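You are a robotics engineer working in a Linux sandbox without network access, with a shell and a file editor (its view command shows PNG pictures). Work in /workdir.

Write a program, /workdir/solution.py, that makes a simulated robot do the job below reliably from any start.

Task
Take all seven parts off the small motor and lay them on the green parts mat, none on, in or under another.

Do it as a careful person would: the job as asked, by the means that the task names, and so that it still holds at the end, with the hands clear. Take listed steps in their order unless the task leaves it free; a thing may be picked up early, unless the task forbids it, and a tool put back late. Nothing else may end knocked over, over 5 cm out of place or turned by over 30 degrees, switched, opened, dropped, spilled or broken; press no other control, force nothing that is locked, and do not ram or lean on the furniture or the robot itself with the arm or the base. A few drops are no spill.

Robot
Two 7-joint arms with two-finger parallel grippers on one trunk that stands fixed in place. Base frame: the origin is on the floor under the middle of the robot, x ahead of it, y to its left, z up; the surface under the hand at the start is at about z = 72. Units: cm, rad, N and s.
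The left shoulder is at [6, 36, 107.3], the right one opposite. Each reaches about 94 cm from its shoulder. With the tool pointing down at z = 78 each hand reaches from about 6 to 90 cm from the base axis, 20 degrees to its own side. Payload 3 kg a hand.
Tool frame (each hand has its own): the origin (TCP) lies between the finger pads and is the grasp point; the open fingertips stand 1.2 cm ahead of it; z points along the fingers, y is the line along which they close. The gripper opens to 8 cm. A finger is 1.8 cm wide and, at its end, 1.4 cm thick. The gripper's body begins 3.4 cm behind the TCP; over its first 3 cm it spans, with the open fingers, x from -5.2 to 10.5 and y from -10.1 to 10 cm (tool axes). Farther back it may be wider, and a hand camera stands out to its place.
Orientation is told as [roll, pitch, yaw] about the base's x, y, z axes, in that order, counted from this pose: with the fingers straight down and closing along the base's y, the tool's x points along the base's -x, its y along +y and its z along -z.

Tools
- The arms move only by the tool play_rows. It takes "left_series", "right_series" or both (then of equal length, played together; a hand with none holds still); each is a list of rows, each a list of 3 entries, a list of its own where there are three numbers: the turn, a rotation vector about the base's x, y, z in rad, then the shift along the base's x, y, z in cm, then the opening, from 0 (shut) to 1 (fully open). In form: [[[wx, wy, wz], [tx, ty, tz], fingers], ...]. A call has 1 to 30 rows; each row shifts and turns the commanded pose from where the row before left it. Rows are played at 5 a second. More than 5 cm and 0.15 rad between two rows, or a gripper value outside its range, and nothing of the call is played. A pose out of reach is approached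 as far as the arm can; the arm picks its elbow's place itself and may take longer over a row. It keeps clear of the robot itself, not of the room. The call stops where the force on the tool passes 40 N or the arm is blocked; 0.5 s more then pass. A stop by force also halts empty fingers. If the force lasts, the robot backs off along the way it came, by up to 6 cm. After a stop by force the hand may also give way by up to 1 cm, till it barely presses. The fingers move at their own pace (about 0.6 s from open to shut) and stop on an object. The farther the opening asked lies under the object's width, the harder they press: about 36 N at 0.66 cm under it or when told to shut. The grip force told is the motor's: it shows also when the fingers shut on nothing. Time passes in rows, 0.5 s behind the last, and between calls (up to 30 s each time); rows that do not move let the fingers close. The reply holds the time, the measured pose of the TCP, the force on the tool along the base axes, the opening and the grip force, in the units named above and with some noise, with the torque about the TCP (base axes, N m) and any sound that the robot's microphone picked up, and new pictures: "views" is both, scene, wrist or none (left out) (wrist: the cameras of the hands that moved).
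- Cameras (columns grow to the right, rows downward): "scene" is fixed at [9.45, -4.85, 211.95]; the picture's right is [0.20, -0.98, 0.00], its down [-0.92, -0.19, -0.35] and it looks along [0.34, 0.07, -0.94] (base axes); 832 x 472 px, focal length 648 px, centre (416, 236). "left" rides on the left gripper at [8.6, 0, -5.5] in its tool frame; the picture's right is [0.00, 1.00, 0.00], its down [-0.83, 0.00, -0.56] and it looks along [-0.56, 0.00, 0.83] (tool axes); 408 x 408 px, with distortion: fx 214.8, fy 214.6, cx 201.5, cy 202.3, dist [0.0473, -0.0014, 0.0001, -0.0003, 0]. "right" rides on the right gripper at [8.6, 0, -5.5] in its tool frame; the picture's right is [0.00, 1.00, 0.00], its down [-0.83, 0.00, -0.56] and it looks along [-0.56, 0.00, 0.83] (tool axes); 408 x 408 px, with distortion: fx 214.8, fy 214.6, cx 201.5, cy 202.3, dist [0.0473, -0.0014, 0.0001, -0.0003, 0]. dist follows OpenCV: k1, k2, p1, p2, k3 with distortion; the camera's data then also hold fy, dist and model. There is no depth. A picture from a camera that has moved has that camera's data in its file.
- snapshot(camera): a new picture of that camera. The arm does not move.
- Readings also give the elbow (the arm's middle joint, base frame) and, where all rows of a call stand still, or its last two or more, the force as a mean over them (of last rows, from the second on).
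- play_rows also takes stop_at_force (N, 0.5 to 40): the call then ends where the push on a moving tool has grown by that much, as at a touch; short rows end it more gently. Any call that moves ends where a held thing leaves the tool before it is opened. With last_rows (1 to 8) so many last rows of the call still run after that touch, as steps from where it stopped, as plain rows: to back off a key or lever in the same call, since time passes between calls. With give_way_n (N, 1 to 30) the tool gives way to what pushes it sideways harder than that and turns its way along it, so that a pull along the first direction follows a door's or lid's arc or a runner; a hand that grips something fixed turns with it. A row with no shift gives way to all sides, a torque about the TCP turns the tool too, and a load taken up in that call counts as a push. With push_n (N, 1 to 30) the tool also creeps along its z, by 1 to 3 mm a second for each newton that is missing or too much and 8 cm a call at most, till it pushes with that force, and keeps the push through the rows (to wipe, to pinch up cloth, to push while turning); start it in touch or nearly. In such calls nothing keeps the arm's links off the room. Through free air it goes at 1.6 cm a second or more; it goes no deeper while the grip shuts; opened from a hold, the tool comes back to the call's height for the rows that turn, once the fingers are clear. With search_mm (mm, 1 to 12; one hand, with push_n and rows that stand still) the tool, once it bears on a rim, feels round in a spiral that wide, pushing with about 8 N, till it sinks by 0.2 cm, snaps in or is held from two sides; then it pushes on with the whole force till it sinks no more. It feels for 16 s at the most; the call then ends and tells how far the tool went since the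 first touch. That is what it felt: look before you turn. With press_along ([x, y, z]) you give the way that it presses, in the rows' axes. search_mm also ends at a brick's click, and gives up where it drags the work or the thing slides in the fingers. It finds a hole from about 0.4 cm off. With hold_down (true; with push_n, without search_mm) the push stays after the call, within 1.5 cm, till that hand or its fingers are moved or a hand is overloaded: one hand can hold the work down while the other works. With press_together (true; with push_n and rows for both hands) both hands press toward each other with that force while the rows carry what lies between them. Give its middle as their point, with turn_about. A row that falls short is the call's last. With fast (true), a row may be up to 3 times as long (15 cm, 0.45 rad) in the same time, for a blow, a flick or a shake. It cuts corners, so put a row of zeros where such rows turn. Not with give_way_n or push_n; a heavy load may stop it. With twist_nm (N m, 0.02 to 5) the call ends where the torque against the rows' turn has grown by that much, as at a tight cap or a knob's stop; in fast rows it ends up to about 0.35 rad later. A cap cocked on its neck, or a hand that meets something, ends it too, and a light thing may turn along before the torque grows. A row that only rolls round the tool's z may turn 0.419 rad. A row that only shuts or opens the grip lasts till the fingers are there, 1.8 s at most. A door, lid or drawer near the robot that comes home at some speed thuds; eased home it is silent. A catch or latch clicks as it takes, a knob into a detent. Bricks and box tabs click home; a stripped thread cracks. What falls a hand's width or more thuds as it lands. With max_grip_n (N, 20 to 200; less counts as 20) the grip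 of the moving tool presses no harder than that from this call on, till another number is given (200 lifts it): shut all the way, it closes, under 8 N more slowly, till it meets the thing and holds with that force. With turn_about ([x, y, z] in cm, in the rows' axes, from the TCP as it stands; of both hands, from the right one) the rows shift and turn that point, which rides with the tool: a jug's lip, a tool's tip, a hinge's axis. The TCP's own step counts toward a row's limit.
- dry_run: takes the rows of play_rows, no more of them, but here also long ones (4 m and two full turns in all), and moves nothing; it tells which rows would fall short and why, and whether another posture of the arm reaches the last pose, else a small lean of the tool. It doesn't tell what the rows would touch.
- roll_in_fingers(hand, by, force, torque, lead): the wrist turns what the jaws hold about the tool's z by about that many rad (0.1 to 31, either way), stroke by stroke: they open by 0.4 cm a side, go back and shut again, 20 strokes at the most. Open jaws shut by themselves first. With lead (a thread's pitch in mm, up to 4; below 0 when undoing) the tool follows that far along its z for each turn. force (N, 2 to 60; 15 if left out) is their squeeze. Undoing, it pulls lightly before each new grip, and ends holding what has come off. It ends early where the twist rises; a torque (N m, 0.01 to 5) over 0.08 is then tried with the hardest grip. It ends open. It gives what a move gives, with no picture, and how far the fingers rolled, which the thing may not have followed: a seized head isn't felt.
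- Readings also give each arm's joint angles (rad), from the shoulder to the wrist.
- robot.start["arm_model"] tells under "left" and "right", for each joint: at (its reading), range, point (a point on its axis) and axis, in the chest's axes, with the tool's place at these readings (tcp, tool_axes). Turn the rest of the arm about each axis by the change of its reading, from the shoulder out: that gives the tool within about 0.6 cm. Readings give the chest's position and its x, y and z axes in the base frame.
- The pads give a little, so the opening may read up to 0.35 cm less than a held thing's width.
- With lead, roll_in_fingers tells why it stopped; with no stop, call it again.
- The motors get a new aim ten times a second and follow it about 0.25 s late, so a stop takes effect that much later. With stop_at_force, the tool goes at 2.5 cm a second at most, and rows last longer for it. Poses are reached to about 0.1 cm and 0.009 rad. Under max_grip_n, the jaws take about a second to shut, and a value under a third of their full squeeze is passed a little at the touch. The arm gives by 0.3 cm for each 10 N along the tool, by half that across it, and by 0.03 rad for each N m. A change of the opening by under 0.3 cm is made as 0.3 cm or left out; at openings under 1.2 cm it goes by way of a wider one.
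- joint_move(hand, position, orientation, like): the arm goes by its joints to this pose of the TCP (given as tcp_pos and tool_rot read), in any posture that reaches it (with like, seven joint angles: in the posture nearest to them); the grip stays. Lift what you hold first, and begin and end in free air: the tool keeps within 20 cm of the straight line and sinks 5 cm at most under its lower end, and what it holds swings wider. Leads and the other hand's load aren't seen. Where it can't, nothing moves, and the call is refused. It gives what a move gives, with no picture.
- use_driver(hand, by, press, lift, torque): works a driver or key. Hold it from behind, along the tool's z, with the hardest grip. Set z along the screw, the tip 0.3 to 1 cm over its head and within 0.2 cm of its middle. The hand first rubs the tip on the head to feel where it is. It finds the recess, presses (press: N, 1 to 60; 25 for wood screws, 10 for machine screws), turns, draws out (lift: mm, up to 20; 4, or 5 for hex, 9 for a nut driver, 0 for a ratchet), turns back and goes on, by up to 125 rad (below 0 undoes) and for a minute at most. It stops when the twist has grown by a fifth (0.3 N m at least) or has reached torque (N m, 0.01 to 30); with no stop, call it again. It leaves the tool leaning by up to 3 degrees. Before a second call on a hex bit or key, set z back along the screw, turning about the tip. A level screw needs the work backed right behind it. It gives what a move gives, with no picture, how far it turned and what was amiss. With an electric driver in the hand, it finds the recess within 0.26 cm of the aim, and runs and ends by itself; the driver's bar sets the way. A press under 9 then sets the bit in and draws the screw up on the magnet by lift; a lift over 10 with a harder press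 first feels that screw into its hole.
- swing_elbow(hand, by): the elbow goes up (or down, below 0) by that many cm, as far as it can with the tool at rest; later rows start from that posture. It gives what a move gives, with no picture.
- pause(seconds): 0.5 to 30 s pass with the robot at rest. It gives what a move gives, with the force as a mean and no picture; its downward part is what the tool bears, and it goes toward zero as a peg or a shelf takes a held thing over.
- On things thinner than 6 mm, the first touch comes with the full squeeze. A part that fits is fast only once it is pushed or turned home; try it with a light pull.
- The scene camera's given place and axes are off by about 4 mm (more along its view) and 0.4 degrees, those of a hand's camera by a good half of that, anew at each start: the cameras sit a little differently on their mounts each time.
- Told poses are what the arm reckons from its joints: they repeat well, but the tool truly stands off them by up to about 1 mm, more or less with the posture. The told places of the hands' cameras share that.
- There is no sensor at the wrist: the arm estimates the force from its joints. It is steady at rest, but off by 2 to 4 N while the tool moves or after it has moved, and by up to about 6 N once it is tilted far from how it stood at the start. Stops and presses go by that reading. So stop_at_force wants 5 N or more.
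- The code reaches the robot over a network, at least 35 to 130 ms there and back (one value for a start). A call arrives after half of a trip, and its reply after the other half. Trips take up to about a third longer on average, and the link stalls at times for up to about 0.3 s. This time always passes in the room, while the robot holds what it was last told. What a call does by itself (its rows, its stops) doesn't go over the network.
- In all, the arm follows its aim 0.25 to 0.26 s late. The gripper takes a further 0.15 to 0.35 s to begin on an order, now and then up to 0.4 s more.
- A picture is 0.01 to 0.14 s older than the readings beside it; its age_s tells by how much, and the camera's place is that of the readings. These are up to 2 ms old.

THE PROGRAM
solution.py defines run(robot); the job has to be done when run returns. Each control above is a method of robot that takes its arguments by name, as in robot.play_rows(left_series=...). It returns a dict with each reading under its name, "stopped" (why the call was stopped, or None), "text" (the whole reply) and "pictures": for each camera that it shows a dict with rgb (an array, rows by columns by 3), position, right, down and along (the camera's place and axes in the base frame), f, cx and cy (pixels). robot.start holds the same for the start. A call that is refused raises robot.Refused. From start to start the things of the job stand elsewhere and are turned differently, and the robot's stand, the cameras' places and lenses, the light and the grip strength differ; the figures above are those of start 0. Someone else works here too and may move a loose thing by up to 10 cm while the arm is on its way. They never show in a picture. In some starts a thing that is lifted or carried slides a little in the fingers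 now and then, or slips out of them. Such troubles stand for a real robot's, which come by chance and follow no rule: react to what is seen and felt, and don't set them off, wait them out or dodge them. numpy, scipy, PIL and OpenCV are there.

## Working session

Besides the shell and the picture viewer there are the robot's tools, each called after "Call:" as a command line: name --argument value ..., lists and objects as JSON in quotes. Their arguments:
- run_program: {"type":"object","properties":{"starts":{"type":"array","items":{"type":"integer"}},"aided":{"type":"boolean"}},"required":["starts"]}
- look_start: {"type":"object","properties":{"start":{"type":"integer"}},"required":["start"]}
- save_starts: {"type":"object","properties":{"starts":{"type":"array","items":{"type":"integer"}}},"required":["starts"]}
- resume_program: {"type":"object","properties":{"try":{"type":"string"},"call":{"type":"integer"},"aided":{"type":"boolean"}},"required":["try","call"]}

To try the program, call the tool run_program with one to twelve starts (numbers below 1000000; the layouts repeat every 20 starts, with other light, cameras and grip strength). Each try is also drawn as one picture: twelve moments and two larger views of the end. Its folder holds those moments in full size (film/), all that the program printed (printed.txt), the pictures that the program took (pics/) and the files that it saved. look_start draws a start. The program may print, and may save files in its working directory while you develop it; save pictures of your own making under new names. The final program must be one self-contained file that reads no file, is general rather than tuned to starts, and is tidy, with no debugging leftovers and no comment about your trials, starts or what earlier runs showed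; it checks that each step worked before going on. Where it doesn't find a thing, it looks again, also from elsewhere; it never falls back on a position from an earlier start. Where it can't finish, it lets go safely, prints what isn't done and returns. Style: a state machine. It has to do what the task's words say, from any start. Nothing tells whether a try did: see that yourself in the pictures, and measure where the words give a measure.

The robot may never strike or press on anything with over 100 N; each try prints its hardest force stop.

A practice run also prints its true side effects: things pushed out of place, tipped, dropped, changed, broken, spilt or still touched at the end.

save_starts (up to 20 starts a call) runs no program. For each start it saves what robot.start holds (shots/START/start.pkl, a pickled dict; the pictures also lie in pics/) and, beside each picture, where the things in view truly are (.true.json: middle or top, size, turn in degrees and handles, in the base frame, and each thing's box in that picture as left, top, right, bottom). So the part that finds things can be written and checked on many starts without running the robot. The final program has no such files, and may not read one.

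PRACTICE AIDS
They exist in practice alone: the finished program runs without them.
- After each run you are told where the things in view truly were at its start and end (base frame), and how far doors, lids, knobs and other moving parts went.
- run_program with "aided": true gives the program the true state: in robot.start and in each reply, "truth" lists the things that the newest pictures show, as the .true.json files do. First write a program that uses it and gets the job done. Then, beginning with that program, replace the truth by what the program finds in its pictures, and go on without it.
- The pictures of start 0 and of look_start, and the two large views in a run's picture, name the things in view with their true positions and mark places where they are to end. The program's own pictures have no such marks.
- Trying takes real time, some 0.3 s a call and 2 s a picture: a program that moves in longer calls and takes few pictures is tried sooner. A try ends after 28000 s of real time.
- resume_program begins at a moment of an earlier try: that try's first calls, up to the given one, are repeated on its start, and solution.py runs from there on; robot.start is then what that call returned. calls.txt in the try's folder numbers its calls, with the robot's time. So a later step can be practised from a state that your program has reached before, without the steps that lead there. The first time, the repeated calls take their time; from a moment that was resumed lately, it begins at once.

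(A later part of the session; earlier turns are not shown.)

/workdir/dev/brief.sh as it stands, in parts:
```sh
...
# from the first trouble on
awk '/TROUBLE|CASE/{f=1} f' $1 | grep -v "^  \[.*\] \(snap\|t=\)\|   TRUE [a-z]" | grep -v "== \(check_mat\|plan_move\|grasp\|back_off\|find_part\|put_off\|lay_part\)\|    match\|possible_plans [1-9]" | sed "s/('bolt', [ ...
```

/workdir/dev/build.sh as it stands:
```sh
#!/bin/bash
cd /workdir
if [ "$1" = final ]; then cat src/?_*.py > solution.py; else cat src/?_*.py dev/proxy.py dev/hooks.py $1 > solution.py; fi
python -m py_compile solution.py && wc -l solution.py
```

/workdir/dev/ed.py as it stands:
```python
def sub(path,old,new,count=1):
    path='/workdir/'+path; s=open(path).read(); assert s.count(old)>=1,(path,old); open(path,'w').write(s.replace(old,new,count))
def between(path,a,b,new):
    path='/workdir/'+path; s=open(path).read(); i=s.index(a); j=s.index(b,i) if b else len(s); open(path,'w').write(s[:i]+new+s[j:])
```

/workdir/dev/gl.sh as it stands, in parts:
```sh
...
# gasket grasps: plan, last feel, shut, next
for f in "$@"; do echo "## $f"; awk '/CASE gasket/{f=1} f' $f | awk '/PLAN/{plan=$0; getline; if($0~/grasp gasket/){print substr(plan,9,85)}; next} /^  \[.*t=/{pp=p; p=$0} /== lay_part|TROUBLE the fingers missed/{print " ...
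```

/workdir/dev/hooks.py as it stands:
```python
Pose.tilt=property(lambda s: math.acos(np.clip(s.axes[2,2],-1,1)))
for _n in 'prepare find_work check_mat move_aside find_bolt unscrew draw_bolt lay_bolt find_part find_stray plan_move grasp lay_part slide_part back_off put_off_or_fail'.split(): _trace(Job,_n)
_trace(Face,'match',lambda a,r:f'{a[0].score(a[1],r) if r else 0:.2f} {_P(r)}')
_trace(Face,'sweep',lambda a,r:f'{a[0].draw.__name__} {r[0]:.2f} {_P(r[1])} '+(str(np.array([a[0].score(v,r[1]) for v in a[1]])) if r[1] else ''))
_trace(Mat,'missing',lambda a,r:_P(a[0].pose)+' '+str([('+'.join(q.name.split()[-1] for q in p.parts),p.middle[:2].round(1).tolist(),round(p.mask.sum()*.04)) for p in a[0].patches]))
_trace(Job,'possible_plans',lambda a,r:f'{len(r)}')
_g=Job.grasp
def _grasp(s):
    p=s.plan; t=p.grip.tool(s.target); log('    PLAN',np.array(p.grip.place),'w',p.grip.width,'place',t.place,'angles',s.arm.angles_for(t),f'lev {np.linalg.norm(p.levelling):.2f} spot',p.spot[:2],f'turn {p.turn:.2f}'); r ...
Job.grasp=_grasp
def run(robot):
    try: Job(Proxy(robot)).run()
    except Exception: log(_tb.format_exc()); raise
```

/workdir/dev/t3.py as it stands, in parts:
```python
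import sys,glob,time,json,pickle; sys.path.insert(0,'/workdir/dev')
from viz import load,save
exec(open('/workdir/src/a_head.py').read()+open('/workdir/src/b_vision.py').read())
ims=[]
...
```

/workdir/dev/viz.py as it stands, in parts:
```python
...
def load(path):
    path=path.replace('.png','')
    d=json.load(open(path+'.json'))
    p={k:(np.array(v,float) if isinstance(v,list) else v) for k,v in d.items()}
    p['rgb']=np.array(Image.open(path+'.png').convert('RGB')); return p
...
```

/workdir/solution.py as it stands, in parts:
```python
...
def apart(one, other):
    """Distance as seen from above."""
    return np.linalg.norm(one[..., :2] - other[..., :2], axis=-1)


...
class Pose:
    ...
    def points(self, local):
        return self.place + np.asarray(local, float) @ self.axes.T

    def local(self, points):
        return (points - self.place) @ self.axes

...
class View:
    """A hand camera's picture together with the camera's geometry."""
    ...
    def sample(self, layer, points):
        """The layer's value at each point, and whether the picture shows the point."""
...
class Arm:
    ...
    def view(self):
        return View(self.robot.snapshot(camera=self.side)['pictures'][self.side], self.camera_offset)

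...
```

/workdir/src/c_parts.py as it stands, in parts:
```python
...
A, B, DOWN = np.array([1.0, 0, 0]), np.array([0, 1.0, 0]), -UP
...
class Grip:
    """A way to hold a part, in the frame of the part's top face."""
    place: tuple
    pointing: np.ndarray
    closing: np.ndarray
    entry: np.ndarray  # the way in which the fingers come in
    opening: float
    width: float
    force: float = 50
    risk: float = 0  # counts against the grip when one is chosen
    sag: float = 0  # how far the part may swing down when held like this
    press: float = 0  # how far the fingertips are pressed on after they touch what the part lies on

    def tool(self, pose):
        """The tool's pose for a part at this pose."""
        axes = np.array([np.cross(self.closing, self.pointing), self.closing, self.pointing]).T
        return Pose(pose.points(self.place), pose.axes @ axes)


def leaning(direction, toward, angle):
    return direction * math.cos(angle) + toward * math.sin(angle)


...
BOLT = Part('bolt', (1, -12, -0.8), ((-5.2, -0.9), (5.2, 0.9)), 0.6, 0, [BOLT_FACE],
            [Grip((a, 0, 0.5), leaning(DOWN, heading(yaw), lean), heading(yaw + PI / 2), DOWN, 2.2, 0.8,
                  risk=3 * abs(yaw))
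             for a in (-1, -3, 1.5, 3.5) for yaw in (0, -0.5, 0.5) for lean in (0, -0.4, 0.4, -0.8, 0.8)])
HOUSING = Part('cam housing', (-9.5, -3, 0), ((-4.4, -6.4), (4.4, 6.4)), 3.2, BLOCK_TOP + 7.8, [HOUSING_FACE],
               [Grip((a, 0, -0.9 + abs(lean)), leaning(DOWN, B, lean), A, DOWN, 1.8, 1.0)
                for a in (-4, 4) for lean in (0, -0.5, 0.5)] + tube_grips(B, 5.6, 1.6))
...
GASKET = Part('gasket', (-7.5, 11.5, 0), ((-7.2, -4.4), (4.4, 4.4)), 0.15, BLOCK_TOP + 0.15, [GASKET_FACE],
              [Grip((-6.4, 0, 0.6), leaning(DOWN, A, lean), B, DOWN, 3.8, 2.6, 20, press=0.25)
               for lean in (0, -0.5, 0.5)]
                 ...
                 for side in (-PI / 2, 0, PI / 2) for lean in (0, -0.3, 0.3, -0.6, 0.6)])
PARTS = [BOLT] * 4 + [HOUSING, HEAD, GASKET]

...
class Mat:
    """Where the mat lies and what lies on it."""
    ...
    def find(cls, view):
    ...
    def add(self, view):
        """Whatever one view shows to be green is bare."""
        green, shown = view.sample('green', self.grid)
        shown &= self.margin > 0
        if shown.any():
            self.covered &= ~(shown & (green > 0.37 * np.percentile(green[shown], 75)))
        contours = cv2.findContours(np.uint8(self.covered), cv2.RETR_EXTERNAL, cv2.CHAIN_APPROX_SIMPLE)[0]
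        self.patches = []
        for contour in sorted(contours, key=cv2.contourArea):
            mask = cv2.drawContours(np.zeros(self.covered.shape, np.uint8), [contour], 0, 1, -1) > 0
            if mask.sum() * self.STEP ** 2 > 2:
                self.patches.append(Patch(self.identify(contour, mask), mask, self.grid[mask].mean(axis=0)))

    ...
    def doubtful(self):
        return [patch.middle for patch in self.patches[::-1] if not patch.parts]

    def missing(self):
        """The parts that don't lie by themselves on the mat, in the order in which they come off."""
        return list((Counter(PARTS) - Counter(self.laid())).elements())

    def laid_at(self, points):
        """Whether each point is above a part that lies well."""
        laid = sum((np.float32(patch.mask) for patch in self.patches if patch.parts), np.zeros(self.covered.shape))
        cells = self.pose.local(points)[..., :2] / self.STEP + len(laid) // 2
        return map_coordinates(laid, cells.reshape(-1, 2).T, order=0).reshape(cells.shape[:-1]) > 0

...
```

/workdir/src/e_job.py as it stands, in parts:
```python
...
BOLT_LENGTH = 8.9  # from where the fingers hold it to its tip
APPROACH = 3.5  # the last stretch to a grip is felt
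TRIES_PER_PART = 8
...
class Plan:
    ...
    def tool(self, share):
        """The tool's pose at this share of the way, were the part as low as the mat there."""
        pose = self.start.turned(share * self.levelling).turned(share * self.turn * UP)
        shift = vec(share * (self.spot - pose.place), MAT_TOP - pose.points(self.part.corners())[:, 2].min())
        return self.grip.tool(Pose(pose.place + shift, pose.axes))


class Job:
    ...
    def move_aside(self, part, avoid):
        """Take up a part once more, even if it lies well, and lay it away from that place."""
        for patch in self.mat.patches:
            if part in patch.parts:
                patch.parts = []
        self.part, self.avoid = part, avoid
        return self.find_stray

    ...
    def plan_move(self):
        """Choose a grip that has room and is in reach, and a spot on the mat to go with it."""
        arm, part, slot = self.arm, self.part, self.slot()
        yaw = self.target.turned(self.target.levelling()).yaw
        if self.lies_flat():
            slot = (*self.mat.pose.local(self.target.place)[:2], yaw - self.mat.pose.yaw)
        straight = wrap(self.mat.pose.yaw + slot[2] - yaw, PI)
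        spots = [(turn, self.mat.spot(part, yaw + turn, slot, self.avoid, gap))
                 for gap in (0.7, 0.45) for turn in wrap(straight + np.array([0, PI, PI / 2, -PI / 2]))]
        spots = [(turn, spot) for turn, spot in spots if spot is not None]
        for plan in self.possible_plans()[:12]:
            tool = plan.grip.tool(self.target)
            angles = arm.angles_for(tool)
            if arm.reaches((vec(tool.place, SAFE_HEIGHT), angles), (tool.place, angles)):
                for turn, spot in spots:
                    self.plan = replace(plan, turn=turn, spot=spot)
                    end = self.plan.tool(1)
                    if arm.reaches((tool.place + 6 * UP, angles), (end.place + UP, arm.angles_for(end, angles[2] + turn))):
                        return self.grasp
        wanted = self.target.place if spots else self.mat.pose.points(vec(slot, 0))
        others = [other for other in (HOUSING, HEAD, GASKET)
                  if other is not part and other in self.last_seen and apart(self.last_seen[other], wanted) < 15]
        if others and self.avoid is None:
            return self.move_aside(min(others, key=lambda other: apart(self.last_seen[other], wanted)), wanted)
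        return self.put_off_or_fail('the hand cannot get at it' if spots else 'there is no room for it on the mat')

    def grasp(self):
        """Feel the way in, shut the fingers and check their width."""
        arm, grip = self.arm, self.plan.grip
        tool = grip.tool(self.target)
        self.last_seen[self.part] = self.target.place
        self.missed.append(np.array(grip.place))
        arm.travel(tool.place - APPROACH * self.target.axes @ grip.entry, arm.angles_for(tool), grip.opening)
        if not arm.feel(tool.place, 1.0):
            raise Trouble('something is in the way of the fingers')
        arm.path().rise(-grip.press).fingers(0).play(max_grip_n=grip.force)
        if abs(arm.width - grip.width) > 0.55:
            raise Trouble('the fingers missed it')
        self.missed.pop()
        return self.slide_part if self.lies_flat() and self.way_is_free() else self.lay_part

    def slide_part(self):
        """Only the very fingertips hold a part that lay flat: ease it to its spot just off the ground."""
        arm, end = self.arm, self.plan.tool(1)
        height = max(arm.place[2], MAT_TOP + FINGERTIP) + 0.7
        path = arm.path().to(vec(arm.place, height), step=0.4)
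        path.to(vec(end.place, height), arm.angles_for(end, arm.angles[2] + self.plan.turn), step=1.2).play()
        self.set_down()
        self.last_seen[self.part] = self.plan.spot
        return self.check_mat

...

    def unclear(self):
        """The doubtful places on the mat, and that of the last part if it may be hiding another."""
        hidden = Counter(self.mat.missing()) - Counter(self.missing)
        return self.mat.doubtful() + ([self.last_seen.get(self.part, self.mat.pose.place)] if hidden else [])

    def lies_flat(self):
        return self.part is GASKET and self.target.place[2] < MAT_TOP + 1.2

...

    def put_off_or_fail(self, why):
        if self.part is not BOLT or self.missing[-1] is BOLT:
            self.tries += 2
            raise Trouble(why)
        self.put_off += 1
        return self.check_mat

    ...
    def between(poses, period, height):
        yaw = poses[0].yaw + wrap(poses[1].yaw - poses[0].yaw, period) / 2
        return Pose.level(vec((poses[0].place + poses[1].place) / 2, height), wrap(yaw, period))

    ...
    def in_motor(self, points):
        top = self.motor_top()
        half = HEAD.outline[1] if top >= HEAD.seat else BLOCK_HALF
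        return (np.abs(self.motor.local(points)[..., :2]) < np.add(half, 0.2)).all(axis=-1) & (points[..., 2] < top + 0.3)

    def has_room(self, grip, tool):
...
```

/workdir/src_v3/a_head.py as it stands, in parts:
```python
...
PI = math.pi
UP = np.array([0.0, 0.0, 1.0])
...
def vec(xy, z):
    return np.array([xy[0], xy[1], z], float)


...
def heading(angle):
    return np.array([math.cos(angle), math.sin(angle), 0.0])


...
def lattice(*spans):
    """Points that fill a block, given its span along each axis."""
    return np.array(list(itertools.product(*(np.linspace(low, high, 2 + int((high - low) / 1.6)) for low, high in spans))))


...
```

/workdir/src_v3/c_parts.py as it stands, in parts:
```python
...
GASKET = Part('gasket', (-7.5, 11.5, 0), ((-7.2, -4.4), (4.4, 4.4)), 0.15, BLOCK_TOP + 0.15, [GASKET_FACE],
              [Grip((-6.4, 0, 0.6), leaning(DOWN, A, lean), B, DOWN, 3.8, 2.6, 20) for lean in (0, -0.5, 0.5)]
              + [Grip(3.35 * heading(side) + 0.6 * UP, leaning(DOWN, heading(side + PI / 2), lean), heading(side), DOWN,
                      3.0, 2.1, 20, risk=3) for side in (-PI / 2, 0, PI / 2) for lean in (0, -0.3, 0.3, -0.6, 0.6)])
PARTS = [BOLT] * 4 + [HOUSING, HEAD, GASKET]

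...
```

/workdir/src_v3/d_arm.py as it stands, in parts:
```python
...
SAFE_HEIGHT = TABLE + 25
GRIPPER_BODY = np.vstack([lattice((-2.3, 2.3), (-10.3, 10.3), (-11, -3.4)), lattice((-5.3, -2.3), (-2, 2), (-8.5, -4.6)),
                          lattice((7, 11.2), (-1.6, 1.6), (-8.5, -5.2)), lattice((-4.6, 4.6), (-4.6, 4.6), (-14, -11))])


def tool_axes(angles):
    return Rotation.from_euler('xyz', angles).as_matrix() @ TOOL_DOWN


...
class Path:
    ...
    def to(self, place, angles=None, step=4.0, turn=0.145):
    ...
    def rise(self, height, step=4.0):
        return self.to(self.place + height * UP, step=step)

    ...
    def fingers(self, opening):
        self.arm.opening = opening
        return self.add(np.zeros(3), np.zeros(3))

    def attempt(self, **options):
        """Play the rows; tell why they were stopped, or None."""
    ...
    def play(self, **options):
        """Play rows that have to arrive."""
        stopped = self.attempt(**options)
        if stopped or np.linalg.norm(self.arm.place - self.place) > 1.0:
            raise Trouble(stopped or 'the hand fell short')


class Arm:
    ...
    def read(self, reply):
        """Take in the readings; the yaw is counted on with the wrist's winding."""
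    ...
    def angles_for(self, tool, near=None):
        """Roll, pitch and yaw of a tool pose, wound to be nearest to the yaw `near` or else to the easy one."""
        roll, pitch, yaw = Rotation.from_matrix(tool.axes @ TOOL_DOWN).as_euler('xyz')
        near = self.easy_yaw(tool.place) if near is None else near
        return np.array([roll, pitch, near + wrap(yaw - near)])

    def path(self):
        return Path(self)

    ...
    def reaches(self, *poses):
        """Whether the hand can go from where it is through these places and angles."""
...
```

```bash
cd /workdir; L=$(ls -d runs/* | tail -1)/log.txt; grep "CASE\|RESULT\|TROUBLE\|PLAN\|== slide\|== lay_part\|Error\|File" $L | sed 's/  */ /g' | cut -c1-170
```

```text
 PLAN [-6.4 0. 0.6] w 2.6 place [42.24 22.06 80.75] angles [0. 0. 0.] lev 0.00 spot [39.49 0.83] turn -0.00
== lay_part gasket
CASE gasket 0 -8 19 0.7
 PLAN [-6.4 0. 0.6] w 2.6 place [33.95 4.22 72.69] angles [-0.04 0.04 -2.46] lev 0.06 spot [39.66 1.29] turn 0.00
 TROUBLE something is in the way of the fingers
 PLAN [0. 3.35 0.6 ] w 2.1 place [36.75 10.82 73.05] angles [ 0.04 -0.04 0.69] lev 0.06 spot [39.7 1.28] turn 0.00
== slide_part gasket
RESULT 0 [] calls 94 [([38.7, 0.4, 72.5], -51.0)]
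 PLAN [ 0. -3.35 0.6 ] w 2.1 place [41.9 -1.3 72.64] angles [-0. 0.3 -2.46] lev 0.00 spot [39.93 1.01] turn 0.00
 TROUBLE something is in the way of the fingers
SETUP-TROUBLE something is in the way of the fingers
 PLAN [3.35 0. 0.6 ] w 2.1 place [42.41 3.44 72.74] angles [ 0.01 0. -0.88] lev 0.01 spot [40.05 0.86] turn 0.00
== slide_part gasket
CASE gasket 1 -14 12 -0.5
 PLAN [3.35 0. 0.6 ] w 2.1 place [36.09 2.24 72.65] angles [-0. -0. -1.38] lev 0.00 spot [40.03 -0.65] turn 0.00
 TROUBLE stopped in row 2 (left hand): the force on the tool passed its limit at 40 N (the readings are from after the stop); the commanded pose is now the measured one
 PLAN [0. 3.35 0.6 ] w 2.1 place [32.19 4.87 72.65] angles [ 0. -0. -2.94] lev 0.00 spot [39.98 -0.53] turn 0.00
 TROUBLE stopped in row 2 (left hand): the force on the tool passed its limit at 40 N (the readings are from after the stop); the commanded pose is now the measured one
 PLAN [-6.4 0. 0.6] w 2.6 place [26.57 0.39 72.68] angles [ 0. -0. -2.93] lev 0.00 spot [40.03 -0.79] turn 0.00
 TROUBLE stopped in row 2 (left hand): the force on the tool passed its limit at 40 N (the readings are from after the stop); the commanded pose is now the measured one
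 PLAN [3.35 0. 0.6 ] w 2.1 place [36.14 2.36 72.67] angles [-0. -0. -1.37] lev 0.00 spot [40.03 -0.65] turn 0.00
 TROUBLE stopped in row 2 (left hand): the force on the tool passed its limit at 40 N (the readings are from after the stop); the commanded pose is now the measured one
 PLAN [0. 3.35 0.6 ] w 2.1 place [32.25 4.99 72.63] angles [ 0. -0. -2.94] lev 0.00 spot [40.05 -0.81] turn 0.00
 TROUBLE something is in the way of the fingers
 PLAN [-6.4 0. 0.6] w 2.6 place [26.65 0.44 72.65] angles [ 0. -0. -2.94] lev 0.00 spot [40.01 -0.67] turn 0.00
== slide_part gasket
RESULT 1 [] calls 250 [([38.6, -1.0, 72.5], -79.0)]
 PLAN [0. 3.35 0.6 ] w 2.1 place [39.35 2.66 72.64] angles [ 0. 0. -2.94] lev 0.00 spot [40. -0.51] turn 0.00
 TROUBLE something is in the way of the fingers
SETUP-TROUBLE something is in the way of the fingers
 PLAN [0. 3.35 0.6 ] w 2.1 place [37.26 4.88 72.63] angles [ 0. -0. -2.96] lev 0.00 spot [39.78 0.04] turn 0.00
== slide_part gasket
 TROUBLE stopped in row 11 (left hand): the held thing left the tool; the commanded pose is now the measured one
SETUP-TROUBLE stopped in row 11 (left hand): the held thing left the tool; the commanded pose is now the measured one
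 PLAN [-6.4 0. 0.6] w 2.6 place [32.67 5.3 72.79] angles [ 0.03 -0.04 -2.2 ] lev 0.05 spot [40.24 0.89] turn 0.00
== slide_part gasket
 TROUBLE stopped in row 7 (left hand): the force on the tool passed its limit at 52 N (the readings are from after the stop); the commanded pose is now the measured one
SETUP-TROUBLE stopped in row 7 (left hand): the force on the tool passed its limit at 52 N (the readings are from after the stop); the commanded pose is now the measured 
CASE gasket 2 -11 24 1.2
 PLAN [-6.4 0. 0.6] w 2.6 place [34.87 3.32 72.96] angles [ 0.02 -0.06 -1.79] lev 0.07 spot [38.42 1.23] turn 0.00
== slide_part gasket
RESULT 2 [] calls 43 [([38.1, -0.2, 72.5], -13.0)]
 PLAN [0. 3.35 0.6 ] w 2.1 place [35.16 1.97 72.67] angles [-0. 0. -1.79] lev 0.00 spot [38.48 1.27] turn 0.00
== slide_part gasket
CASE gasket 3 -3 17.5 0.3
 PLAN [-0.05 -3.35 0.3 ] w 2.2 place [53.8 2.38 76.58] angles [-0. 0.59 -3.23] lev 0.01 spot [53.98 -3.6 ] turn 0.08
 TROUBLE something is in the way of the fingers
 PLAN [-6.4 0. 0.6] w 2.6 place [44.35 0.62 72.64] angles [-0. 0. -1.51] lev 0.00 spot [36.75 1.87] turn 0.00
 TROUBLE stopped in row 6 (left hand): the force on the tool passed its limit at 40 N (the readings are from after the stop); the commanded pose is now the measured one
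 PLAN [0. 3.35 0.6 ] w 2.1 place [40.58 6.81 72.63] angles [-0. 0. -1.51] lev 0.00 spot [36.74 1.82] turn 0.00
 TROUBLE stopped in row 2 (left hand): the force on the tool passed its limit at 40 N (the readings are from after the stop); the commanded pose is now the measured one
 PLAN [-0.05 -3.35 0.3 ] w 2.2 place [53.85 2.4 76.57] angles [-0. 0.59 -3.23] lev 0.01 spot [54.03 -3.46] turn 0.09
== lay_part finned head
 PLAN [0. 3.35 0.6 ] w 2.1 place [40.63 6.89 72.65] angles [-0. 0. -1.53] lev 0.01 spot [36.56 2.06] turn 0.00
== slide_part gasket
 TROUBLE it was not found
 TROUBLE it was not found
 TROUBLE it was not found
 TROUBLE it was not found
 TROUBLE it was not found
 TROUBLE it was not found
RESULT 3 ['bolt'] calls 467 [([36.7, 0.7, 72.5], 2.0)]
 PLAN [0. 3.35 0.6 ] w 2.1 place [33.34 1.96 72.64] angles [-0. 0. -1.53] lev 0.00 spot [36.78 2.02] turn 0.00
 TROUBLE stopped in row 2 (left hand): the force on the tool passed its limit at 40 N (the readings are from after the stop); the commanded pose is now the measured one
SETUP-TROUBLE stopped in row 2 (left hand): the force on the tool passed its limit at 40 N (the readings are from after the stop); the commanded pose is now the measured 
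 PLAN [3.35 0. 0.6 ] w 2.1 place [36.7 5.48 72.63] angles [ 0. -0. -3.11] lev 0.00 spot [36.81 2.13] turn 0.00
 TROUBLE something is in the way of the fingers
SETUP-TROUBLE something is in the way of the fingers
 PLAN [0. 3.35 0.6 ] w 2.1 place [33.47 2.01 72.65] angles [-0. 0. -1.54] lev 0.00 spot [36.81 2.04] turn 0.00
 TROUBLE stopped in row 2 (left hand): the force on the tool passed its limit at 40 N (the readings are from after the stop); the commanded pose is now the measured one
SETUP-TROUBLE stopped in row 2 (left hand): the force on the tool passed its limit at 40 N (the readings are from after the stop); the commanded pose is now the measured 
CASE gasket 4 -10 20 -1.6
 TROUBLE it was not found
 TROUBLE it was not found
 TROUBLE it was not found
 TROUBLE it was not found
 TROUBLE it was not found
 TROUBLE it was not found
RESULT 4 ['bolt'] calls 260 [([37.0, 0.7, 72.5], 2.0)]
```

```bash
cd /workdir; L=runs/032_start118/log.txt; awk '/^  \[.*t=/{a=b;b=c;c=$0} /TROUBLE (something|stopped in row [2-7] )|== slide_part/{print "-- " substr($0,1,45); print substr(b,index(b,"play")); print substr(c,index(c,"play"))}' $L | sed 's/a=\[[^]]*\]//; s/q3567=[^]]*]//; s/STOP=stopped in row \([0-9]*\).*/STOP \1/; s/  */ /g' | paste - - - | cut -c1-190 | head -24; grep "missing" $L | tail -4 | sed 's/  */ /g' | cut -c1-260
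```

```text
-- TROUBLE something is in the way of the fin	play_12 p=[34.05 4.13 73.79] w=3.76 F=[-1. 1. 3.] STOP 10	play_4 p=[34. 4.13 73.78] w=3.76 F=[-2. -0. 4.] STOP 3
-- == slide_part gasket	play_12 p=[36.64 10.81 73.76] w=3.11 F=[-2. -1. 1.] STOP 12	play_2 p=[36.69 10.76 73.74] w=1.93 F=[-3. -1. 8.] 
-- TROUBLE something is in the way of the fin	play_12 p=[41.82 -1.35 73.84] w=3.04 F=[-3. 0. 1.] STOP 10	play_5 p=[41.84 -1.36 73.84] w=3.04 F=[-3. 0. 1.] STOP 3
-- SETUP-TROUBLE something is in the way of the 	play_12 p=[41.82 -1.35 73.84] w=3.04 F=[-3. 0. 1.] STOP 10	play_5 p=[41.84 -1.36 73.84] w=3.04 F=[-3. 0. 1.] STOP 3
-- == slide_part gasket	play_12 p=[42.42 3.42 73.64] w=3.01 F=[-2. 1. 3.] STOP 11	play_2 p=[42.51 3.34 73.63] w=1.93 F=[-2. 1. 9.] 
-- TROUBLE stopped in row 2 (left hand): the 	play_12 p=[36.08 2.18 73.62] w=2.89 F=[-3. 1. 2.] STOP 11	play_2 p=[36.17 2.17 73.63] w=2.11 F=[-3. 0. 1.] STOP 2
-- TROUBLE stopped in row 2 (left hand): the 	play_12 p=[32.26 4.79 73.62] w=2.89 F=[-2. 1. 2.] STOP 11	play_2 p=[32.21 4.88 73.63] w=2.51 F=[-3. 2. 3.] STOP 2
-- TROUBLE stopped in row 2 (left hand): the 	play_12 p=[26.6 0.3 73.24] w=3.7 F=[-2. 0. 1.] STOP 12	play_2 p=[26.59 0.34 73.22] w=2.53 F=[-1. 2. 3.] STOP 2
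-- TROUBLE stopped in row 2 (left hand): the 	play_12 p=[36.21 2.35 73.62] w=2.95 F=[-3. -0. 2.] STOP 11	play_2 p=[36.15 2.31 73.63] w=2.66 F=[-3. 1. 0.] STOP 2
-- TROUBLE something is in the way of the fin	play_12 p=[32.24 5.01 73.64] w=2.92 F=[-3. 2. 2.] STOP 11	play_4 p=[32.23 4.99 73.64] w=2.9 F=[-3. 1. 2.] STOP 3
-- == slide_part gasket	play_12 p=[26.67 0.39 73.25] w=3.7 F=[-2. -1. 2.] STOP 12	play_2 p=[26.68 0.39 73.24] w=2.53 F=[-2. 1. 7.] 
-- TROUBLE something is in the way of the fin	play_12 p=[39.38 2.6 73.77] w=2.88 F=[-2. 1. 2.] STOP 11	play_4 p=[39.39 2.58 73.77] w=2.88 F=[-2. 1. 2.] STOP 4
-- SETUP-TROUBLE something is in the way of the 	play_12 p=[39.38 2.6 73.77] w=2.88 F=[-2. 1. 2.] STOP 11	play_4 p=[39.39 2.58 73.77] w=2.88 F=[-2. 1. 2.] STOP 4
-- == slide_part gasket	play_12 p=[37.28 4.75 73.62] w=3.05 F=[-2. 1. 2.] STOP 11	play_2 p=[37.29 4.79 73.61] w=1.93 F=[-3. 1. 7.] 
-- == slide_part gasket	play_12 p=[32.68 5.32 73.78] w=3.69 F=[-2. 2. -0.] STOP 10	play_2 p=[32.68 5.32 73.73] w=2.53 F=[-4. 1. 7.] 
-- TROUBLE stopped in row 7 (left hand): the 	play_2 p=[32.68 5.32 73.73] w=2.53 F=[-4. 1. 7.] 	play_11 p=[35.12 4.46 74.81] w=2.55 F=[-2. -4. 1.] STOP 7
-- SETUP-TROUBLE stopped in row 7 (left hand): t	play_2 p=[32.68 5.32 73.73] w=2.53 F=[-4. 1. 7.] 	play_11 p=[35.12 4.46 74.81] w=2.55 F=[-2. -4. 1.] STOP 7
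-- == slide_part gasket	play_12 p=[34.88 3.32 73.73] w=3.7 F=[-2. 1. 3.] STOP 11	play_2 p=[34.9 3.29 73.69] w=2.53 F=[-3. 2. 6.] 
-- == slide_part gasket	play_12 p=[35.2 1.92 73.62] w=3.18 F=[-2. 1. 2.] STOP 11	play_2 p=[35.13 1.93 73.63] w=1.93 F=[-2. 2. 9.] 
-- TROUBLE something is in the way of the fin	play_12 p=[53.87 2.38 77.67] w=2.89 F=[-2. 1. 2.] STOP 10	play_4 p=[53.83 2.27 77.68] w=2.9 F=[-2. 0. 3.] STOP 4
-- TROUBLE stopped in row 6 (left hand): the 	play_14 p=[44.4 0.58 97.05] w=3.7 F=[-3. 0. 0.] 	play_6 p=[44.36 0.57 77.23] w=3.7 F=[-1. 2. 1.] STOP 6
-- TROUBLE stopped in row 2 (left hand): the 	play_12 p=[40.55 6.82 73.61] w=2.96 F=[-2. -0. 2.] STOP 11	play_2 p=[40.57 6.79 73.61] w=2.16 F=[-4. 1. 3.] STOP 2
-- == slide_part gasket	play_12 p=[40.64 6.92 73.63] w=3.05 F=[-2. 1. 2.] STOP 11	play_2 p=[40.69 6.85 73.63] w=1.93 F=[-4. 1. 7.] 
-- TROUBLE stopped in row 2 (left hand): the 	play_12 p=[33.35 1.89 73.63] w=2.9 F=[-3. 1. 1.] STOP 11	play_2 p=[33.41 1.88 73.63] w=2.1 F=[-3. 2. 0.] STOP 2
 missing [ 46.89 -10.49 72.4 ] yaw 0.0 tilt 0 [('bolt', [47.7, -22.4], 9), ('bolt', [53.2, -16.8], 9), ('bolt', [50.4, -19.6], 9), ('gasket', [37.2, 1.5], 84), ('housing', [36.7, -14.3], 107), ('head', [54.7, -4.1], 161)] 0.0s
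 missing [ 46.89 -10.49 72.4 ] yaw 0.0 tilt 0 [('bolt', [47.7, -22.4], 9), ('bolt', [53.2, -16.8], 9), ('bolt', [50.4, -19.6], 9), ('gasket', [37.2, 1.5], 84), ('housing', [36.7, -14.3], 107), ('head', [54.7, -4.1], 161)] 0.0s
 missing [ 46.89 -10.49 72.4 ] yaw 0.0 tilt 0 [('bolt', [47.7, -22.4], 9), ('bolt', [53.2, -16.8], 9), ('bolt', [50.4, -19.6], 9), ('gasket', [37.2, 1.5], 84), ('housing', [36.7, -14.3], 107), ('head', [54.7, -4.1], 161)] 0.0s
 missing [ 46.89 -10.49 72.4 ] yaw 0.0 tilt 0 [('bolt', [47.7, -22.4], 9), ('bolt', [53.2, -16.8], 9), ('bolt', [50.4, -19.6], 9), ('gasket', [37.2, 1.5], 84), ('housing', [36.7, -14.3], 107), ('head', [54.7, -4.1], 161)] 0.0s
```

```bash
cd /workdir; cat > /tmp/ed4.py <<'E'
import sys; sys.path.insert(0,'/workdir/dev')
from ed import *
sub('src/e_job.py','''        arm.path().rise(-grip.press).fingers(0).play(max_grip_n=grip.force)
''','''        if arm.path().fingers(0).attempt(max_grip_n=grip.force):
            arm.path().fingers(0).play()
''')
sub('src/c_parts.py','''    press: float = 0  # how far the fingertips are pressed on after they touch what the part lies on
''','')
between('src/c_parts.py',"              [Grip((-6.4, 0, 0.6)","PARTS = [BOLT]","""              [Grip((-6.4, 0, 0.6), leaning(DOWN, A, lean), B, DOWN, 3.8, 2.6, 20) for lean in (0, -0.5, 0.5)]
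              + [Grip(3.35 * heading(side) + 0.6 * UP, leaning(DOWN, heading(side + PI / 2), lean), heading(side),
                      DOWN, 3.0, 2.1, 20, risk=3) for side in (-PI / 2, 0, PI / 2) for lean in (0, -0.3, 0.3, -0.6, 0.6)])
""")
between('src/e_job.py','    def unclear(self):','    def lies_flat','''    def unclear(self):
        """The doubtful places on the mat, and those of the large parts if they may be hiding a bolt."""
        hiding = BOLT in self.mat.missing() and HOUSING in self.last_seen
        return self.mat.doubtful() + [patch.middle for patch in self.mat.patches[::-1]
                                      if hiding and patch.parts and BOLT not in patch.parts]

''')
sub('src/e_job.py','APPROACH = 3.5','APPROACH = 5.5')
sub('src/e_job.py','''        path.to(vec(end.place, height), arm.angles_for(end, arm.angles[2] + self.plan.turn), step=1.2).play()
''','''        path.to(vec(end.place, height), arm.angles_for(end, arm.angles[2] + self.plan.turn), step=0.5)
        path.play(stop_at_force=12)
''')
E
python /tmp/ed4.py; dev/mk.sh 1 0 0 1 7
```

```text
1196 solution.py
```

Call:
run_program --starts '[71,72,73]' --aided true

```text
start 71: the program ran to its end; ended at 764 s after 324 calls; force stops 1, the hardest at 40 N; side effects: none; picture: runs/033_start71/film.png
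truly, at the start (base frame, cm): green parts mat top [51.6, -10.5, 72.4], turned -90.0 degrees; copper head gasket middle [52.2, 22.0, 80.1], turned -90.0 degrees; finned head middle [53.6, 22.0, 82.4], turned -90.0 degrees; short cam housing middle [53.6, 22.0, 86.2], turned -90.0 degrees; black head bolt middle [50.4, 25.2, 84.0], turned -90.0 degrees; black head bolt middle [50.4, 18.8, 84.0], turned -90.0 degrees; black head bolt middle [56.8, 25.2, 84.0], turned -90.0 degrees; black head bolt middle [56.8, 18.8, 84.0], turned -90.0 degrees; tee socket wrench middle [50.6, 43.0, 78.0], turned 0.0 degrees
truly, at the end (base frame, cm): green parts mat top [51.6, -10.5, 72.4], turned -90.0 degrees; copper head gasket middle [43.3, 1.8, 72.5], turned -90.0 degrees; finned head middle [57.9, -1.5, 74.6], turned -90.0 degrees; short cam housing middle [41.7, -13.9, 74.0], turned -90.0 degrees; black head bolt middle [58.2, -17.5, 73.0], turned 47.0 degrees; black head bolt middle [52.5, -22.8, 73.0], turned 59.0 degrees; black head bolt middle [60.9, -14.7, 73.0], turned 46.0 degrees; black head bolt middle [55.3, -20.2, 73.0], turned 46.0 degrees
Trouble with the bolt: released
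Trouble with the gasket: released
Trouble with the gasket: stopped in row 3 (left hand): the held thing left the tool; the commanded pose is now the measured one
All seven parts lie apart on the mat.

start 72: the program ran to its end; ended at 722 s after 285 calls; force stops 1, the hardest at 40 N; side effects: none; picture: runs/033_start72/film.png
truly, at the start (base frame, cm): green parts mat top [56.6, -15.5, 72.4], turned -90.0 degrees; copper head gasket middle [57.2, 17.0, 80.1], turned -90.0 degrees; finned head middle [58.6, 17.0, 82.4], turned -90.0 degrees; short cam housing middle [58.6, 17.0, 86.2], turned -90.0 degrees; black head bolt middle [55.4, 20.2, 84.0], turned -90.0 degrees; black head bolt middle [55.4, 13.8, 84.0], turned -90.0 degrees; black head bolt middle [61.8, 20.2, 84.0], turned -90.0 degrees; black head bolt middle [61.8, 13.8, 84.0], turned -90.0 degrees; tee socket wrench middle [55.6, 38.0, 78.0], turned 0.0 degrees
truly, at the end (base frame, cm): green parts mat top [56.6, -15.5, 72.4], turned -90.0 degrees; copper head gasket middle [50.4, 7.7, 74.4], turned -95.0 degrees; finned head middle [65.4, -6.2, 74.6], turned 0.0 degrees; short cam housing middle [46.8, -18.6, 74.0], turned -90.0 degrees; black head bolt middle [63.0, -22.1, 73.0], turned 48.0 degrees; black head bolt middle [57.8, -27.9, 73.0], turned 44.0 degrees; black head bolt middle [66.0, -19.0, 73.0], turned 52.0 degrees; black head bolt middle [54.6, -4.3, 73.0], turned 117.0 degrees
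Trouble with the bolt: released
Trouble with the gasket: released
Trouble with the gasket: there is no room for it on the mat
Trouble with the gasket: there is no room for it on the mat
Trouble with the gasket: there is no room for it on the mat
Not done. Not lying by itself on the mat: gasket

start 73: the program ran to its end; ended at 1723 s after 985 calls; force stops 1, the hardest at 40 N; side effects: none; picture: runs/033_start73/film.png
truly, at the start (base frame, cm): green parts mat top [56.6, -15.5, 72.4], turned -90.0 degrees; copper head gasket middle [57.2, 17.0, 80.1], turned -90.0 degrees; finned head middle [58.6, 17.0, 82.4], turned -90.0 degrees; short cam housing middle [58.6, 17.0, 86.2], turned -90.0 degrees; black head bolt middle [55.4, 20.2, 84.0], turned -90.0 degrees; black head bolt middle [55.4, 13.8, 84.0], turned -90.0 degrees; black head bolt middle [61.8, 20.2, 84.0], turned -90.0 degrees; black head bolt middle [61.8, 13.8, 84.0], turned -90.0 degrees; tee socket wrench middle [55.6, 38.0, 78.0], turned 0.0 degrees; leaflet middle [79.3, 26.4, 85.3], turned -93.0 degrees
truly, at the end (base frame, cm): green parts mat top [56.6, -15.5, 72.4], turned -90.0 degrees; copper head gasket middle [46.3, -3.1, 72.5], turned -179.0 degrees; finned head middle [58.5, -3.8, 74.6], turned 90.0 degrees; short cam housing middle [47.2, -18.6, 74.0], turned -90.0 degrees; black head bolt middle [63.2, -22.6, 73.0], turned 51.0 degrees; black head bolt middle [58.1, -27.3, 73.0], turned 43.0 degrees; black head bolt middle [57.6, -16.5, 73.0], turned 138.0 degrees; black head bolt middle [58.1, -19.9, 73.0], turned 125.0 degrees
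Trouble with the bolt: released
Trouble with the cam housing: stopped in row 7 (left hand): the held thing left the tool; the commanded pose is now the measured one
Trouble with the cam housing: stopped in row 6 (left hand): the held thing left the tool; the commanded pose is now the measured one
Trouble with the finned head: stopped in row 8 (left hand): the held thing left the tool; the commanded pose is now the measured one
Trouble with the gasket: released
Trouble with the gasket: the hand cannot get at it
Not done. Not lying by itself on the mat: bolt, bolt, bolt
```

```bash
cd /workdir; for s in 71 72 73; do echo "## $s"; awk '/CASE gasket/{f=1} f' runs/033_start$s/log.txt | grep "CASE\|TROUBLE\|PLAN\|== slide\|== lay_part\|== move_a\|Error\|File" | sed 's/  */ /g' | cut -c1-130; done
```

```text
## 71
CASE gasket released at row 8 d=16
 TROUBLE released
CASE-TRUE [([-8.5, -15.6, 72.5], -90.0, 0)]
 PLAN [ 0. -3.35 0.6 ] w 2.1 place [46.69 2.97 73.23] angles [ 0. -0. 0.01] lev 0.00 spot [44.72 1.82] turn 0.00
== slide_part gasket
 TROUBLE stopped in row 3 (left hand): the held thing left the tool; the commanded pose is now the measured one
 PLAN [ 0. -3.35 0.6 ] w 2.1 place [46.67 2.91 73.24] angles [0. 0. 0.] lev 0.00 spot [44.67 1.85] turn 0.00
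== slide_part gasket
## 72
CASE gasket released at row 9 d=11
 TROUBLE released
CASE-TRUE [([-8.3, -9.4, 74.4], -95.0, 31)]
 TROUBLE there is no room for it on the mat
 TROUBLE there is no room for it on the mat
 TROUBLE there is no room for it on the mat
 TROUBLE there is no room for it on the mat
 TROUBLE there is no room for it on the mat
 TROUBLE there is no room for it on the mat
## 73
CASE gasket released at row 21 d=16
 TROUBLE released
CASE-TRUE [([-12.4, -20.2, 72.5], -179.0, 0)]
== move_aside gasket
 TROUBLE the hand cannot get at it
 TROUBLE the hand cannot get at it
```

```bash
cd /workdir; dev/build.sh final; cp solution.py /tmp/final_b.py; for s in 72 73; do echo "## $s"; grep "CASE\|TROUBLE\|FOUND\|PLAN\|missing\|== move_a\|== put_off" runs/033_start$s/log.txt | awk '/CASE bolt/{f=1} f' | sed "s/('bolt', [^)]*)/b/g; s/missing \[[^]]*\] yaw [-0-9.]* tilt 0/mat/; s/ angles.*spot/ spot/; s/  */ /g; s/'//g; s/ [0-9.]*s$//; s/stopped in row.*left the tool.*/LEFT/" | awk '{if($1=="mat"){m=$0; next} if(m){print m; m=""} print} END{print m}' | uniq | cut -c1-135 | tail -$([ $s = 72 ] && echo 14 || echo 42); done
```

```text
1090 solution.py
## 72
 mat [b, b, b, b, (housing, [46.3, -19.3], 111), (head, [66.0, -6.1], 165)]
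CASE-TRUE [([-8.3, -9.4, 74.4], -95.0, 31)]
 FOUND gasket [-6.85 -9.45 74.44] yaw -5.1 tilt 31 TRUE [([-8.3, -9.4, 74.4], -95.0, 31)]
== put_off_or_fail gasket
 TROUBLE there is no room for it on the mat
 mat [b, b, b, b, (housing, [46.3, -19.3], 110), (head, [66.0, -6.1], 166)]
 FOUND gasket [-6.86 -9.43 74.45] yaw -5.1 tilt 31 TRUE [([-8.3, -9.4, 74.4], -95.0, 31)]
== put_off_or_fail gasket
 TROUBLE there is no room for it on the mat
 mat [b, b, b, b, (housing, [46.3, -19.3], 111), (head, [66.0, -6.2], 166)]
 FOUND gasket [-6.85 -9.46 74.46] yaw -5.3 tilt 31 TRUE [([-8.3, -9.4, 74.4], -95.0, 31)]
== put_off_or_fail gasket
 TROUBLE there is no room for it on the mat
 mat [b, b, b, b, (housing, [46.4, -19.3], 111), (head, [66.0, -6.2], 165)]
## 73
 PLAN [-4. 0. -0.9] w 1.0 place [54.69 17.06 86.9 ] spot [ 47.18 -18.52] turn 0.00
 TROUBLE LEFT
 mat [b, b, b, b]
 FOUND cam housing [-1.27 -2.12 86.27] yaw 2.5 tilt 0 TRUE [([-1.3, -2.2, 86.2], -87.0, 0)]
 PLAN [-4. 0. -0.9] w 1.0 place [53.43 14.76 86.97] spot [ 47.17 -18.4 ] turn -0.04
 TROUBLE LEFT
 mat [b, b, b, b]
 FOUND cam housing [-1.87 -2.07 86.23] yaw 2.7 tilt 0 TRUE [([-1.9, -2.2, 86.2], -87.0, 0)]
 PLAN [-4. 0. -0.9] w 1.0 place [52.84 14.79 86.92] spot [ 47.18 -18.47] turn -0.05
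 mat [b, b, b, b, (housing, [47.0, -19.0], 110)]
 FOUND finned head [-0.03 -0.05 82.38] yaw -0.1 tilt 0 TRUE [([-0.1, -0.1, 82.4], -90.0, 0)]
 PLAN [0.05 3.35 0.3 ] w 2.2 place [58.73 20.36 84.9 ] spot [64.06 -3.82] turn -0.00
 TROUBLE LEFT
 mat [b, (, [59.1, -22.9], 22), (housing, [47.2, -18.7], 96), (head, [55.9, -6.1], 133)]
== move_aside finned head
 FOUND finned head [ -3.2 -23.25 74.71] yaw 154.9 tilt 180 TRUE [([-3.2, -23.3, 74.6], 65.0, 180)]
 PLAN [ 6.6 0. -1.7] w 3.0 place [49.53 -3.39 74.22] spot [58.17 -3.77] turn 0.44
 mat [b, (, [59.0, -22.7], 20), (housing, [47.0, -18.8], 95), (head, [58.7, -3.7], 133)]
== move_aside finned head
 FOUND finned head [ -0.4 -20.78 74.71] yaw 179.5 tilt 180 TRUE [([-0.4, -20.9, 74.7], 90.0, 180)]
 PLAN [ 6.6 0. -1.7] w 3.0 place [51.7 -3.67 74.22] spot [58.37 -3.75] turn 0.01
 mat [b, (, [59.2, -22.8], 21), (housing, [47.0, -18.7], 95), (head, [58.9, -3.7], 135)]
== put_off_or_fail bolt
 mat [b, (, [59.1, -22.8], 20), (housing, [47.1, -18.8], 95), (head, [58.9, -3.7], 135)]
 FOUND bolt [ 7.76 -35.76 72.54] yaw -42.2 tilt 2 TRUE [([4.5, -39.7, 73.0], 51.0, 87), ([-0.6, -44.4, 73.0], 43.0, 87), ([7.7, -35.8, 
 PLAN [-3. 0. 0.5] w 0.8 place [ 64.26 -16.72 73.45] spot [ 57.68 -16.39] turn 1.51
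 mat [b, (, [59.0, -22.8], 22), (housing, [47.1, -18.7], 96), (head, [58.9, -3.7], 134)]
== put_off_or_fail bolt
 mat [b, (, [58.9, -22.6], 20), (housing, [47.0, -18.7], 95), (head, [58.9, -3.7], 134)]
== put_off_or_fail bolt
 mat [b, (, [59.0, -22.7], 22), (housing, [47.1, -18.8], 95), (head, [58.9, -3.7], 134)]
 FOUND gasket [-0.02 -0.02 80.08] yaw 0.3 tilt 0 TRUE [([-1.5, -0.1, 80.1], -90.0, 0)]
 PLAN [-6.4 0. 0.6] w 2.6 place [52.29 17. 80.75] spot [46.09 -5.33] turn -1.58
CASE gasket released at row 21 d=16
 TROUBLE released
 mat [b, (, [59.0, -22.8], 20), (gasket, [46.5, -3.8], 85), (housing, [47.2, -18.8], 92), (head, [59.0, -3.7], 135)]
CASE-TRUE [([-12.4, -20.2, 72.5], -179.0, 0)]
== move_aside gasket
 FOUND gasket [-12.34 -21.59 72.52] yaw -88.9 tilt 0 TRUE [([-12.4, -20.2, 72.5], -179.0, 0)]
== put_off_or_fail gasket
 TROUBLE the hand cannot get at it
 mat [b, (, [59.1, -22.9], 20), (gasket, [46.4, -3.8], 85), (housing, [47.2, -18.8], 93), (head, [59.0, -3.6], 135)]
```

```bash
cd /workdir; cat > /tmp/ed5.py <<'E'
import sys; sys.path.insert(0,'/workdir/dev')
from ed import *
sub('src/c_parts.py','''        """Whatever one view shows to be green is bare."""
        green, shown = view.sample('green', self.grid)
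        shown &= self.margin > 0
''','''        """Whatever one view shows to be green is bare; but a bolt, once known, is too thin to be pared down."""
        green, shown = view.sample('green', self.grid)
        shown &= self.margin > 0
        for patch in self.patches:
            if BOLT in patch.parts:
                shown &= ~patch.mask
''')
sub('src/c_parts.py','''        cells = self.pose.local(points)''','''        laid = cv2.dilate(laid, np.ones((7, 7), np.uint8))
        cells = self.pose.local(points)''')
sub('src/e_job.py','''            if part in patch.parts:
                patch.parts = []
''','''            if part in patch.parts and apart(patch.middle, self.last_seen[part]) < 1:
                patch.parts = []
''')
between('src/e_job.py','''        wanted = self.target.place if spots''','''    def grasp(self):''','''        if spots:
            return self.make_room(self.target.place, 'the hand cannot get at it')
        return self.make_room(self.mat.pose.points(vec(part.slot, 0)), 'there is no room for it on the mat')

''')
sub('src/e_job.py','''    def put_off_or_fail(self, why):''','''    def make_room(self, place, why):
        """Turn to the nearest other part that is in the way at this place."""
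        others = [(part, seen) for part, seen in self.last_seen.items() if part is not BOLT]
        others += [(BOLT, patch.middle) for patch in self.mat.patches if BOLT in patch.parts]
        others = [(part, seen) for part, seen in others if part is not self.part and apart(seen, place) < 17]
        if not others or self.avoid is not None:
            return self.put_off_or_fail(why)
        part, seen = min(others, key=lambda other: apart(other[1], place))
        self.last_seen[part] = seen
        return self.move_aside(part, place)

    def put_off_or_fail(self, why):''')
E
python /tmp/ed5.py; dev/build.sh final; python - <<'E'
import sys; sys.path[:0]=['/workdir','/workdir/dev']
from solution import *
import viz
ps=[viz.load(f'runs/028_start111/pics/{n}_left') for n in ['279','281','283','286','289']]
m=Mat.find(View(ps[0]))
for p in ps[1:]: m.add(View(p))
print([([q.name for q in p.parts],round(p.mask.sum()*.04)) for p in m.patches], m.laid_at(np.array([[50.5,0,73],[64,0,73],[60.6,-13.6,73]])))
E
awk 'length>120' solution.py | wc -l; awk 'length>120{print FILENAME":"NR": "length}' solution.py; python -m pyflakes solution.py 2>&1 | head
```

```text
1102 solution.py
[(['bolt'], 8), (['bolt'], 9), (['bolt'], 9), (['bolt'], 9), (['cam housing'], 106), (['finned head'], 133)] [ True False  True]
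5
solution.py:69: 123
solution.py:365: 122
solution.py:485: 121
solution.py:900: 123
solution.py:1074: 122
python3.13: No module named pyflakes
```

```bash
cd /workdir; cat > /tmp/ed6.py <<'E'
import sys; sys.path.insert(0,'/workdir/dev')
from ed import *
sub('src/a_head.py','''    return np.array(list(itertools.product(*(np.linspace(low, high, 2 + int((high - low) / 1.6)) for low, high in spans))))
''','''    ticks = [np.linspace(low, high, 2 + int((high - low) / 1.6)) for low, high in spans]
    return np.array(list(itertools.product(*ticks)))
''')
sub('src/c_parts.py','''                      DOWN, 3.0, 2.1, 20, risk=3) for side in''','''                      DOWN, 3.0, 2.1, 20, risk=3)
                 for side in''')
between('src/d_arm.py','GRIPPER_BODY = ','''

def tool_axes''','''GRIPPER_BODY = np.vstack([lattice((-2.3, 2.3), (-10.3, 10.3), (-11, -3.4)),
                          lattice((-5.3, -2.3), (-2, 2), (-8.5, -4.6)),
                          lattice((7, 11.2), (-1.6, 1.6), (-8.5, -5.2)),
                          lattice((-4.6, 4.6), (-4.6, 4.6), (-14, -11))])
''')
sub('src/e_job.py','''                    if arm.reaches((tool.place + 6 * UP, angles), (end.place + UP, arm.angles_for(end, angles[2] + turn))):
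''','''                    end_angles = arm.angles_for(end, angles[2] + turn)
                    if arm.reaches((tool.place + 6 * UP, angles), (end.place + UP, end_angles)):
''')
sub('src/e_job.py','''        return (np.abs(self.motor.local(points)[..., :2]) < np.add(half, 0.2)).all(axis=-1) & (points[..., 2] < top + 0.3)
''','''        within = (np.abs(self.motor.local(points)[..., :2]) < np.add(half, 0.2)).all(axis=-1)
        return within & (points[..., 2] < top + 0.3)
''')
E
python /tmp/ed6.py; dev/build.sh final; awk 'length>120' solution.py | wc -l; python - <<'E'
import ast,re,collections
s=open('/workdir/solution.py').read(); t=ast.parse(s)
names=set()
for n in ast.walk(t):
    if isinstance(n,(ast.FunctionDef,ast.ClassDef)): names.add(n.name)
    if isinstance(n,ast.Name) and isinstance(n.ctx,ast.Store): names.add(n.id)
    if isinstance(n,ast.Attribute) and isinstance(n.ctx,ast.Store): names.add(n.attr)
    if isinstance(n,ast.alias): names.add(n.asname or n.name)
print([n for n in names if len(re.findall(r'\b'+n+r'\b',s))<2])
import sys; sys.path.insert(0,'/workdir'); import solution
E
cp solution.py /tmp/final_c.py
```

```text
1108 solution.py
0
[]
```

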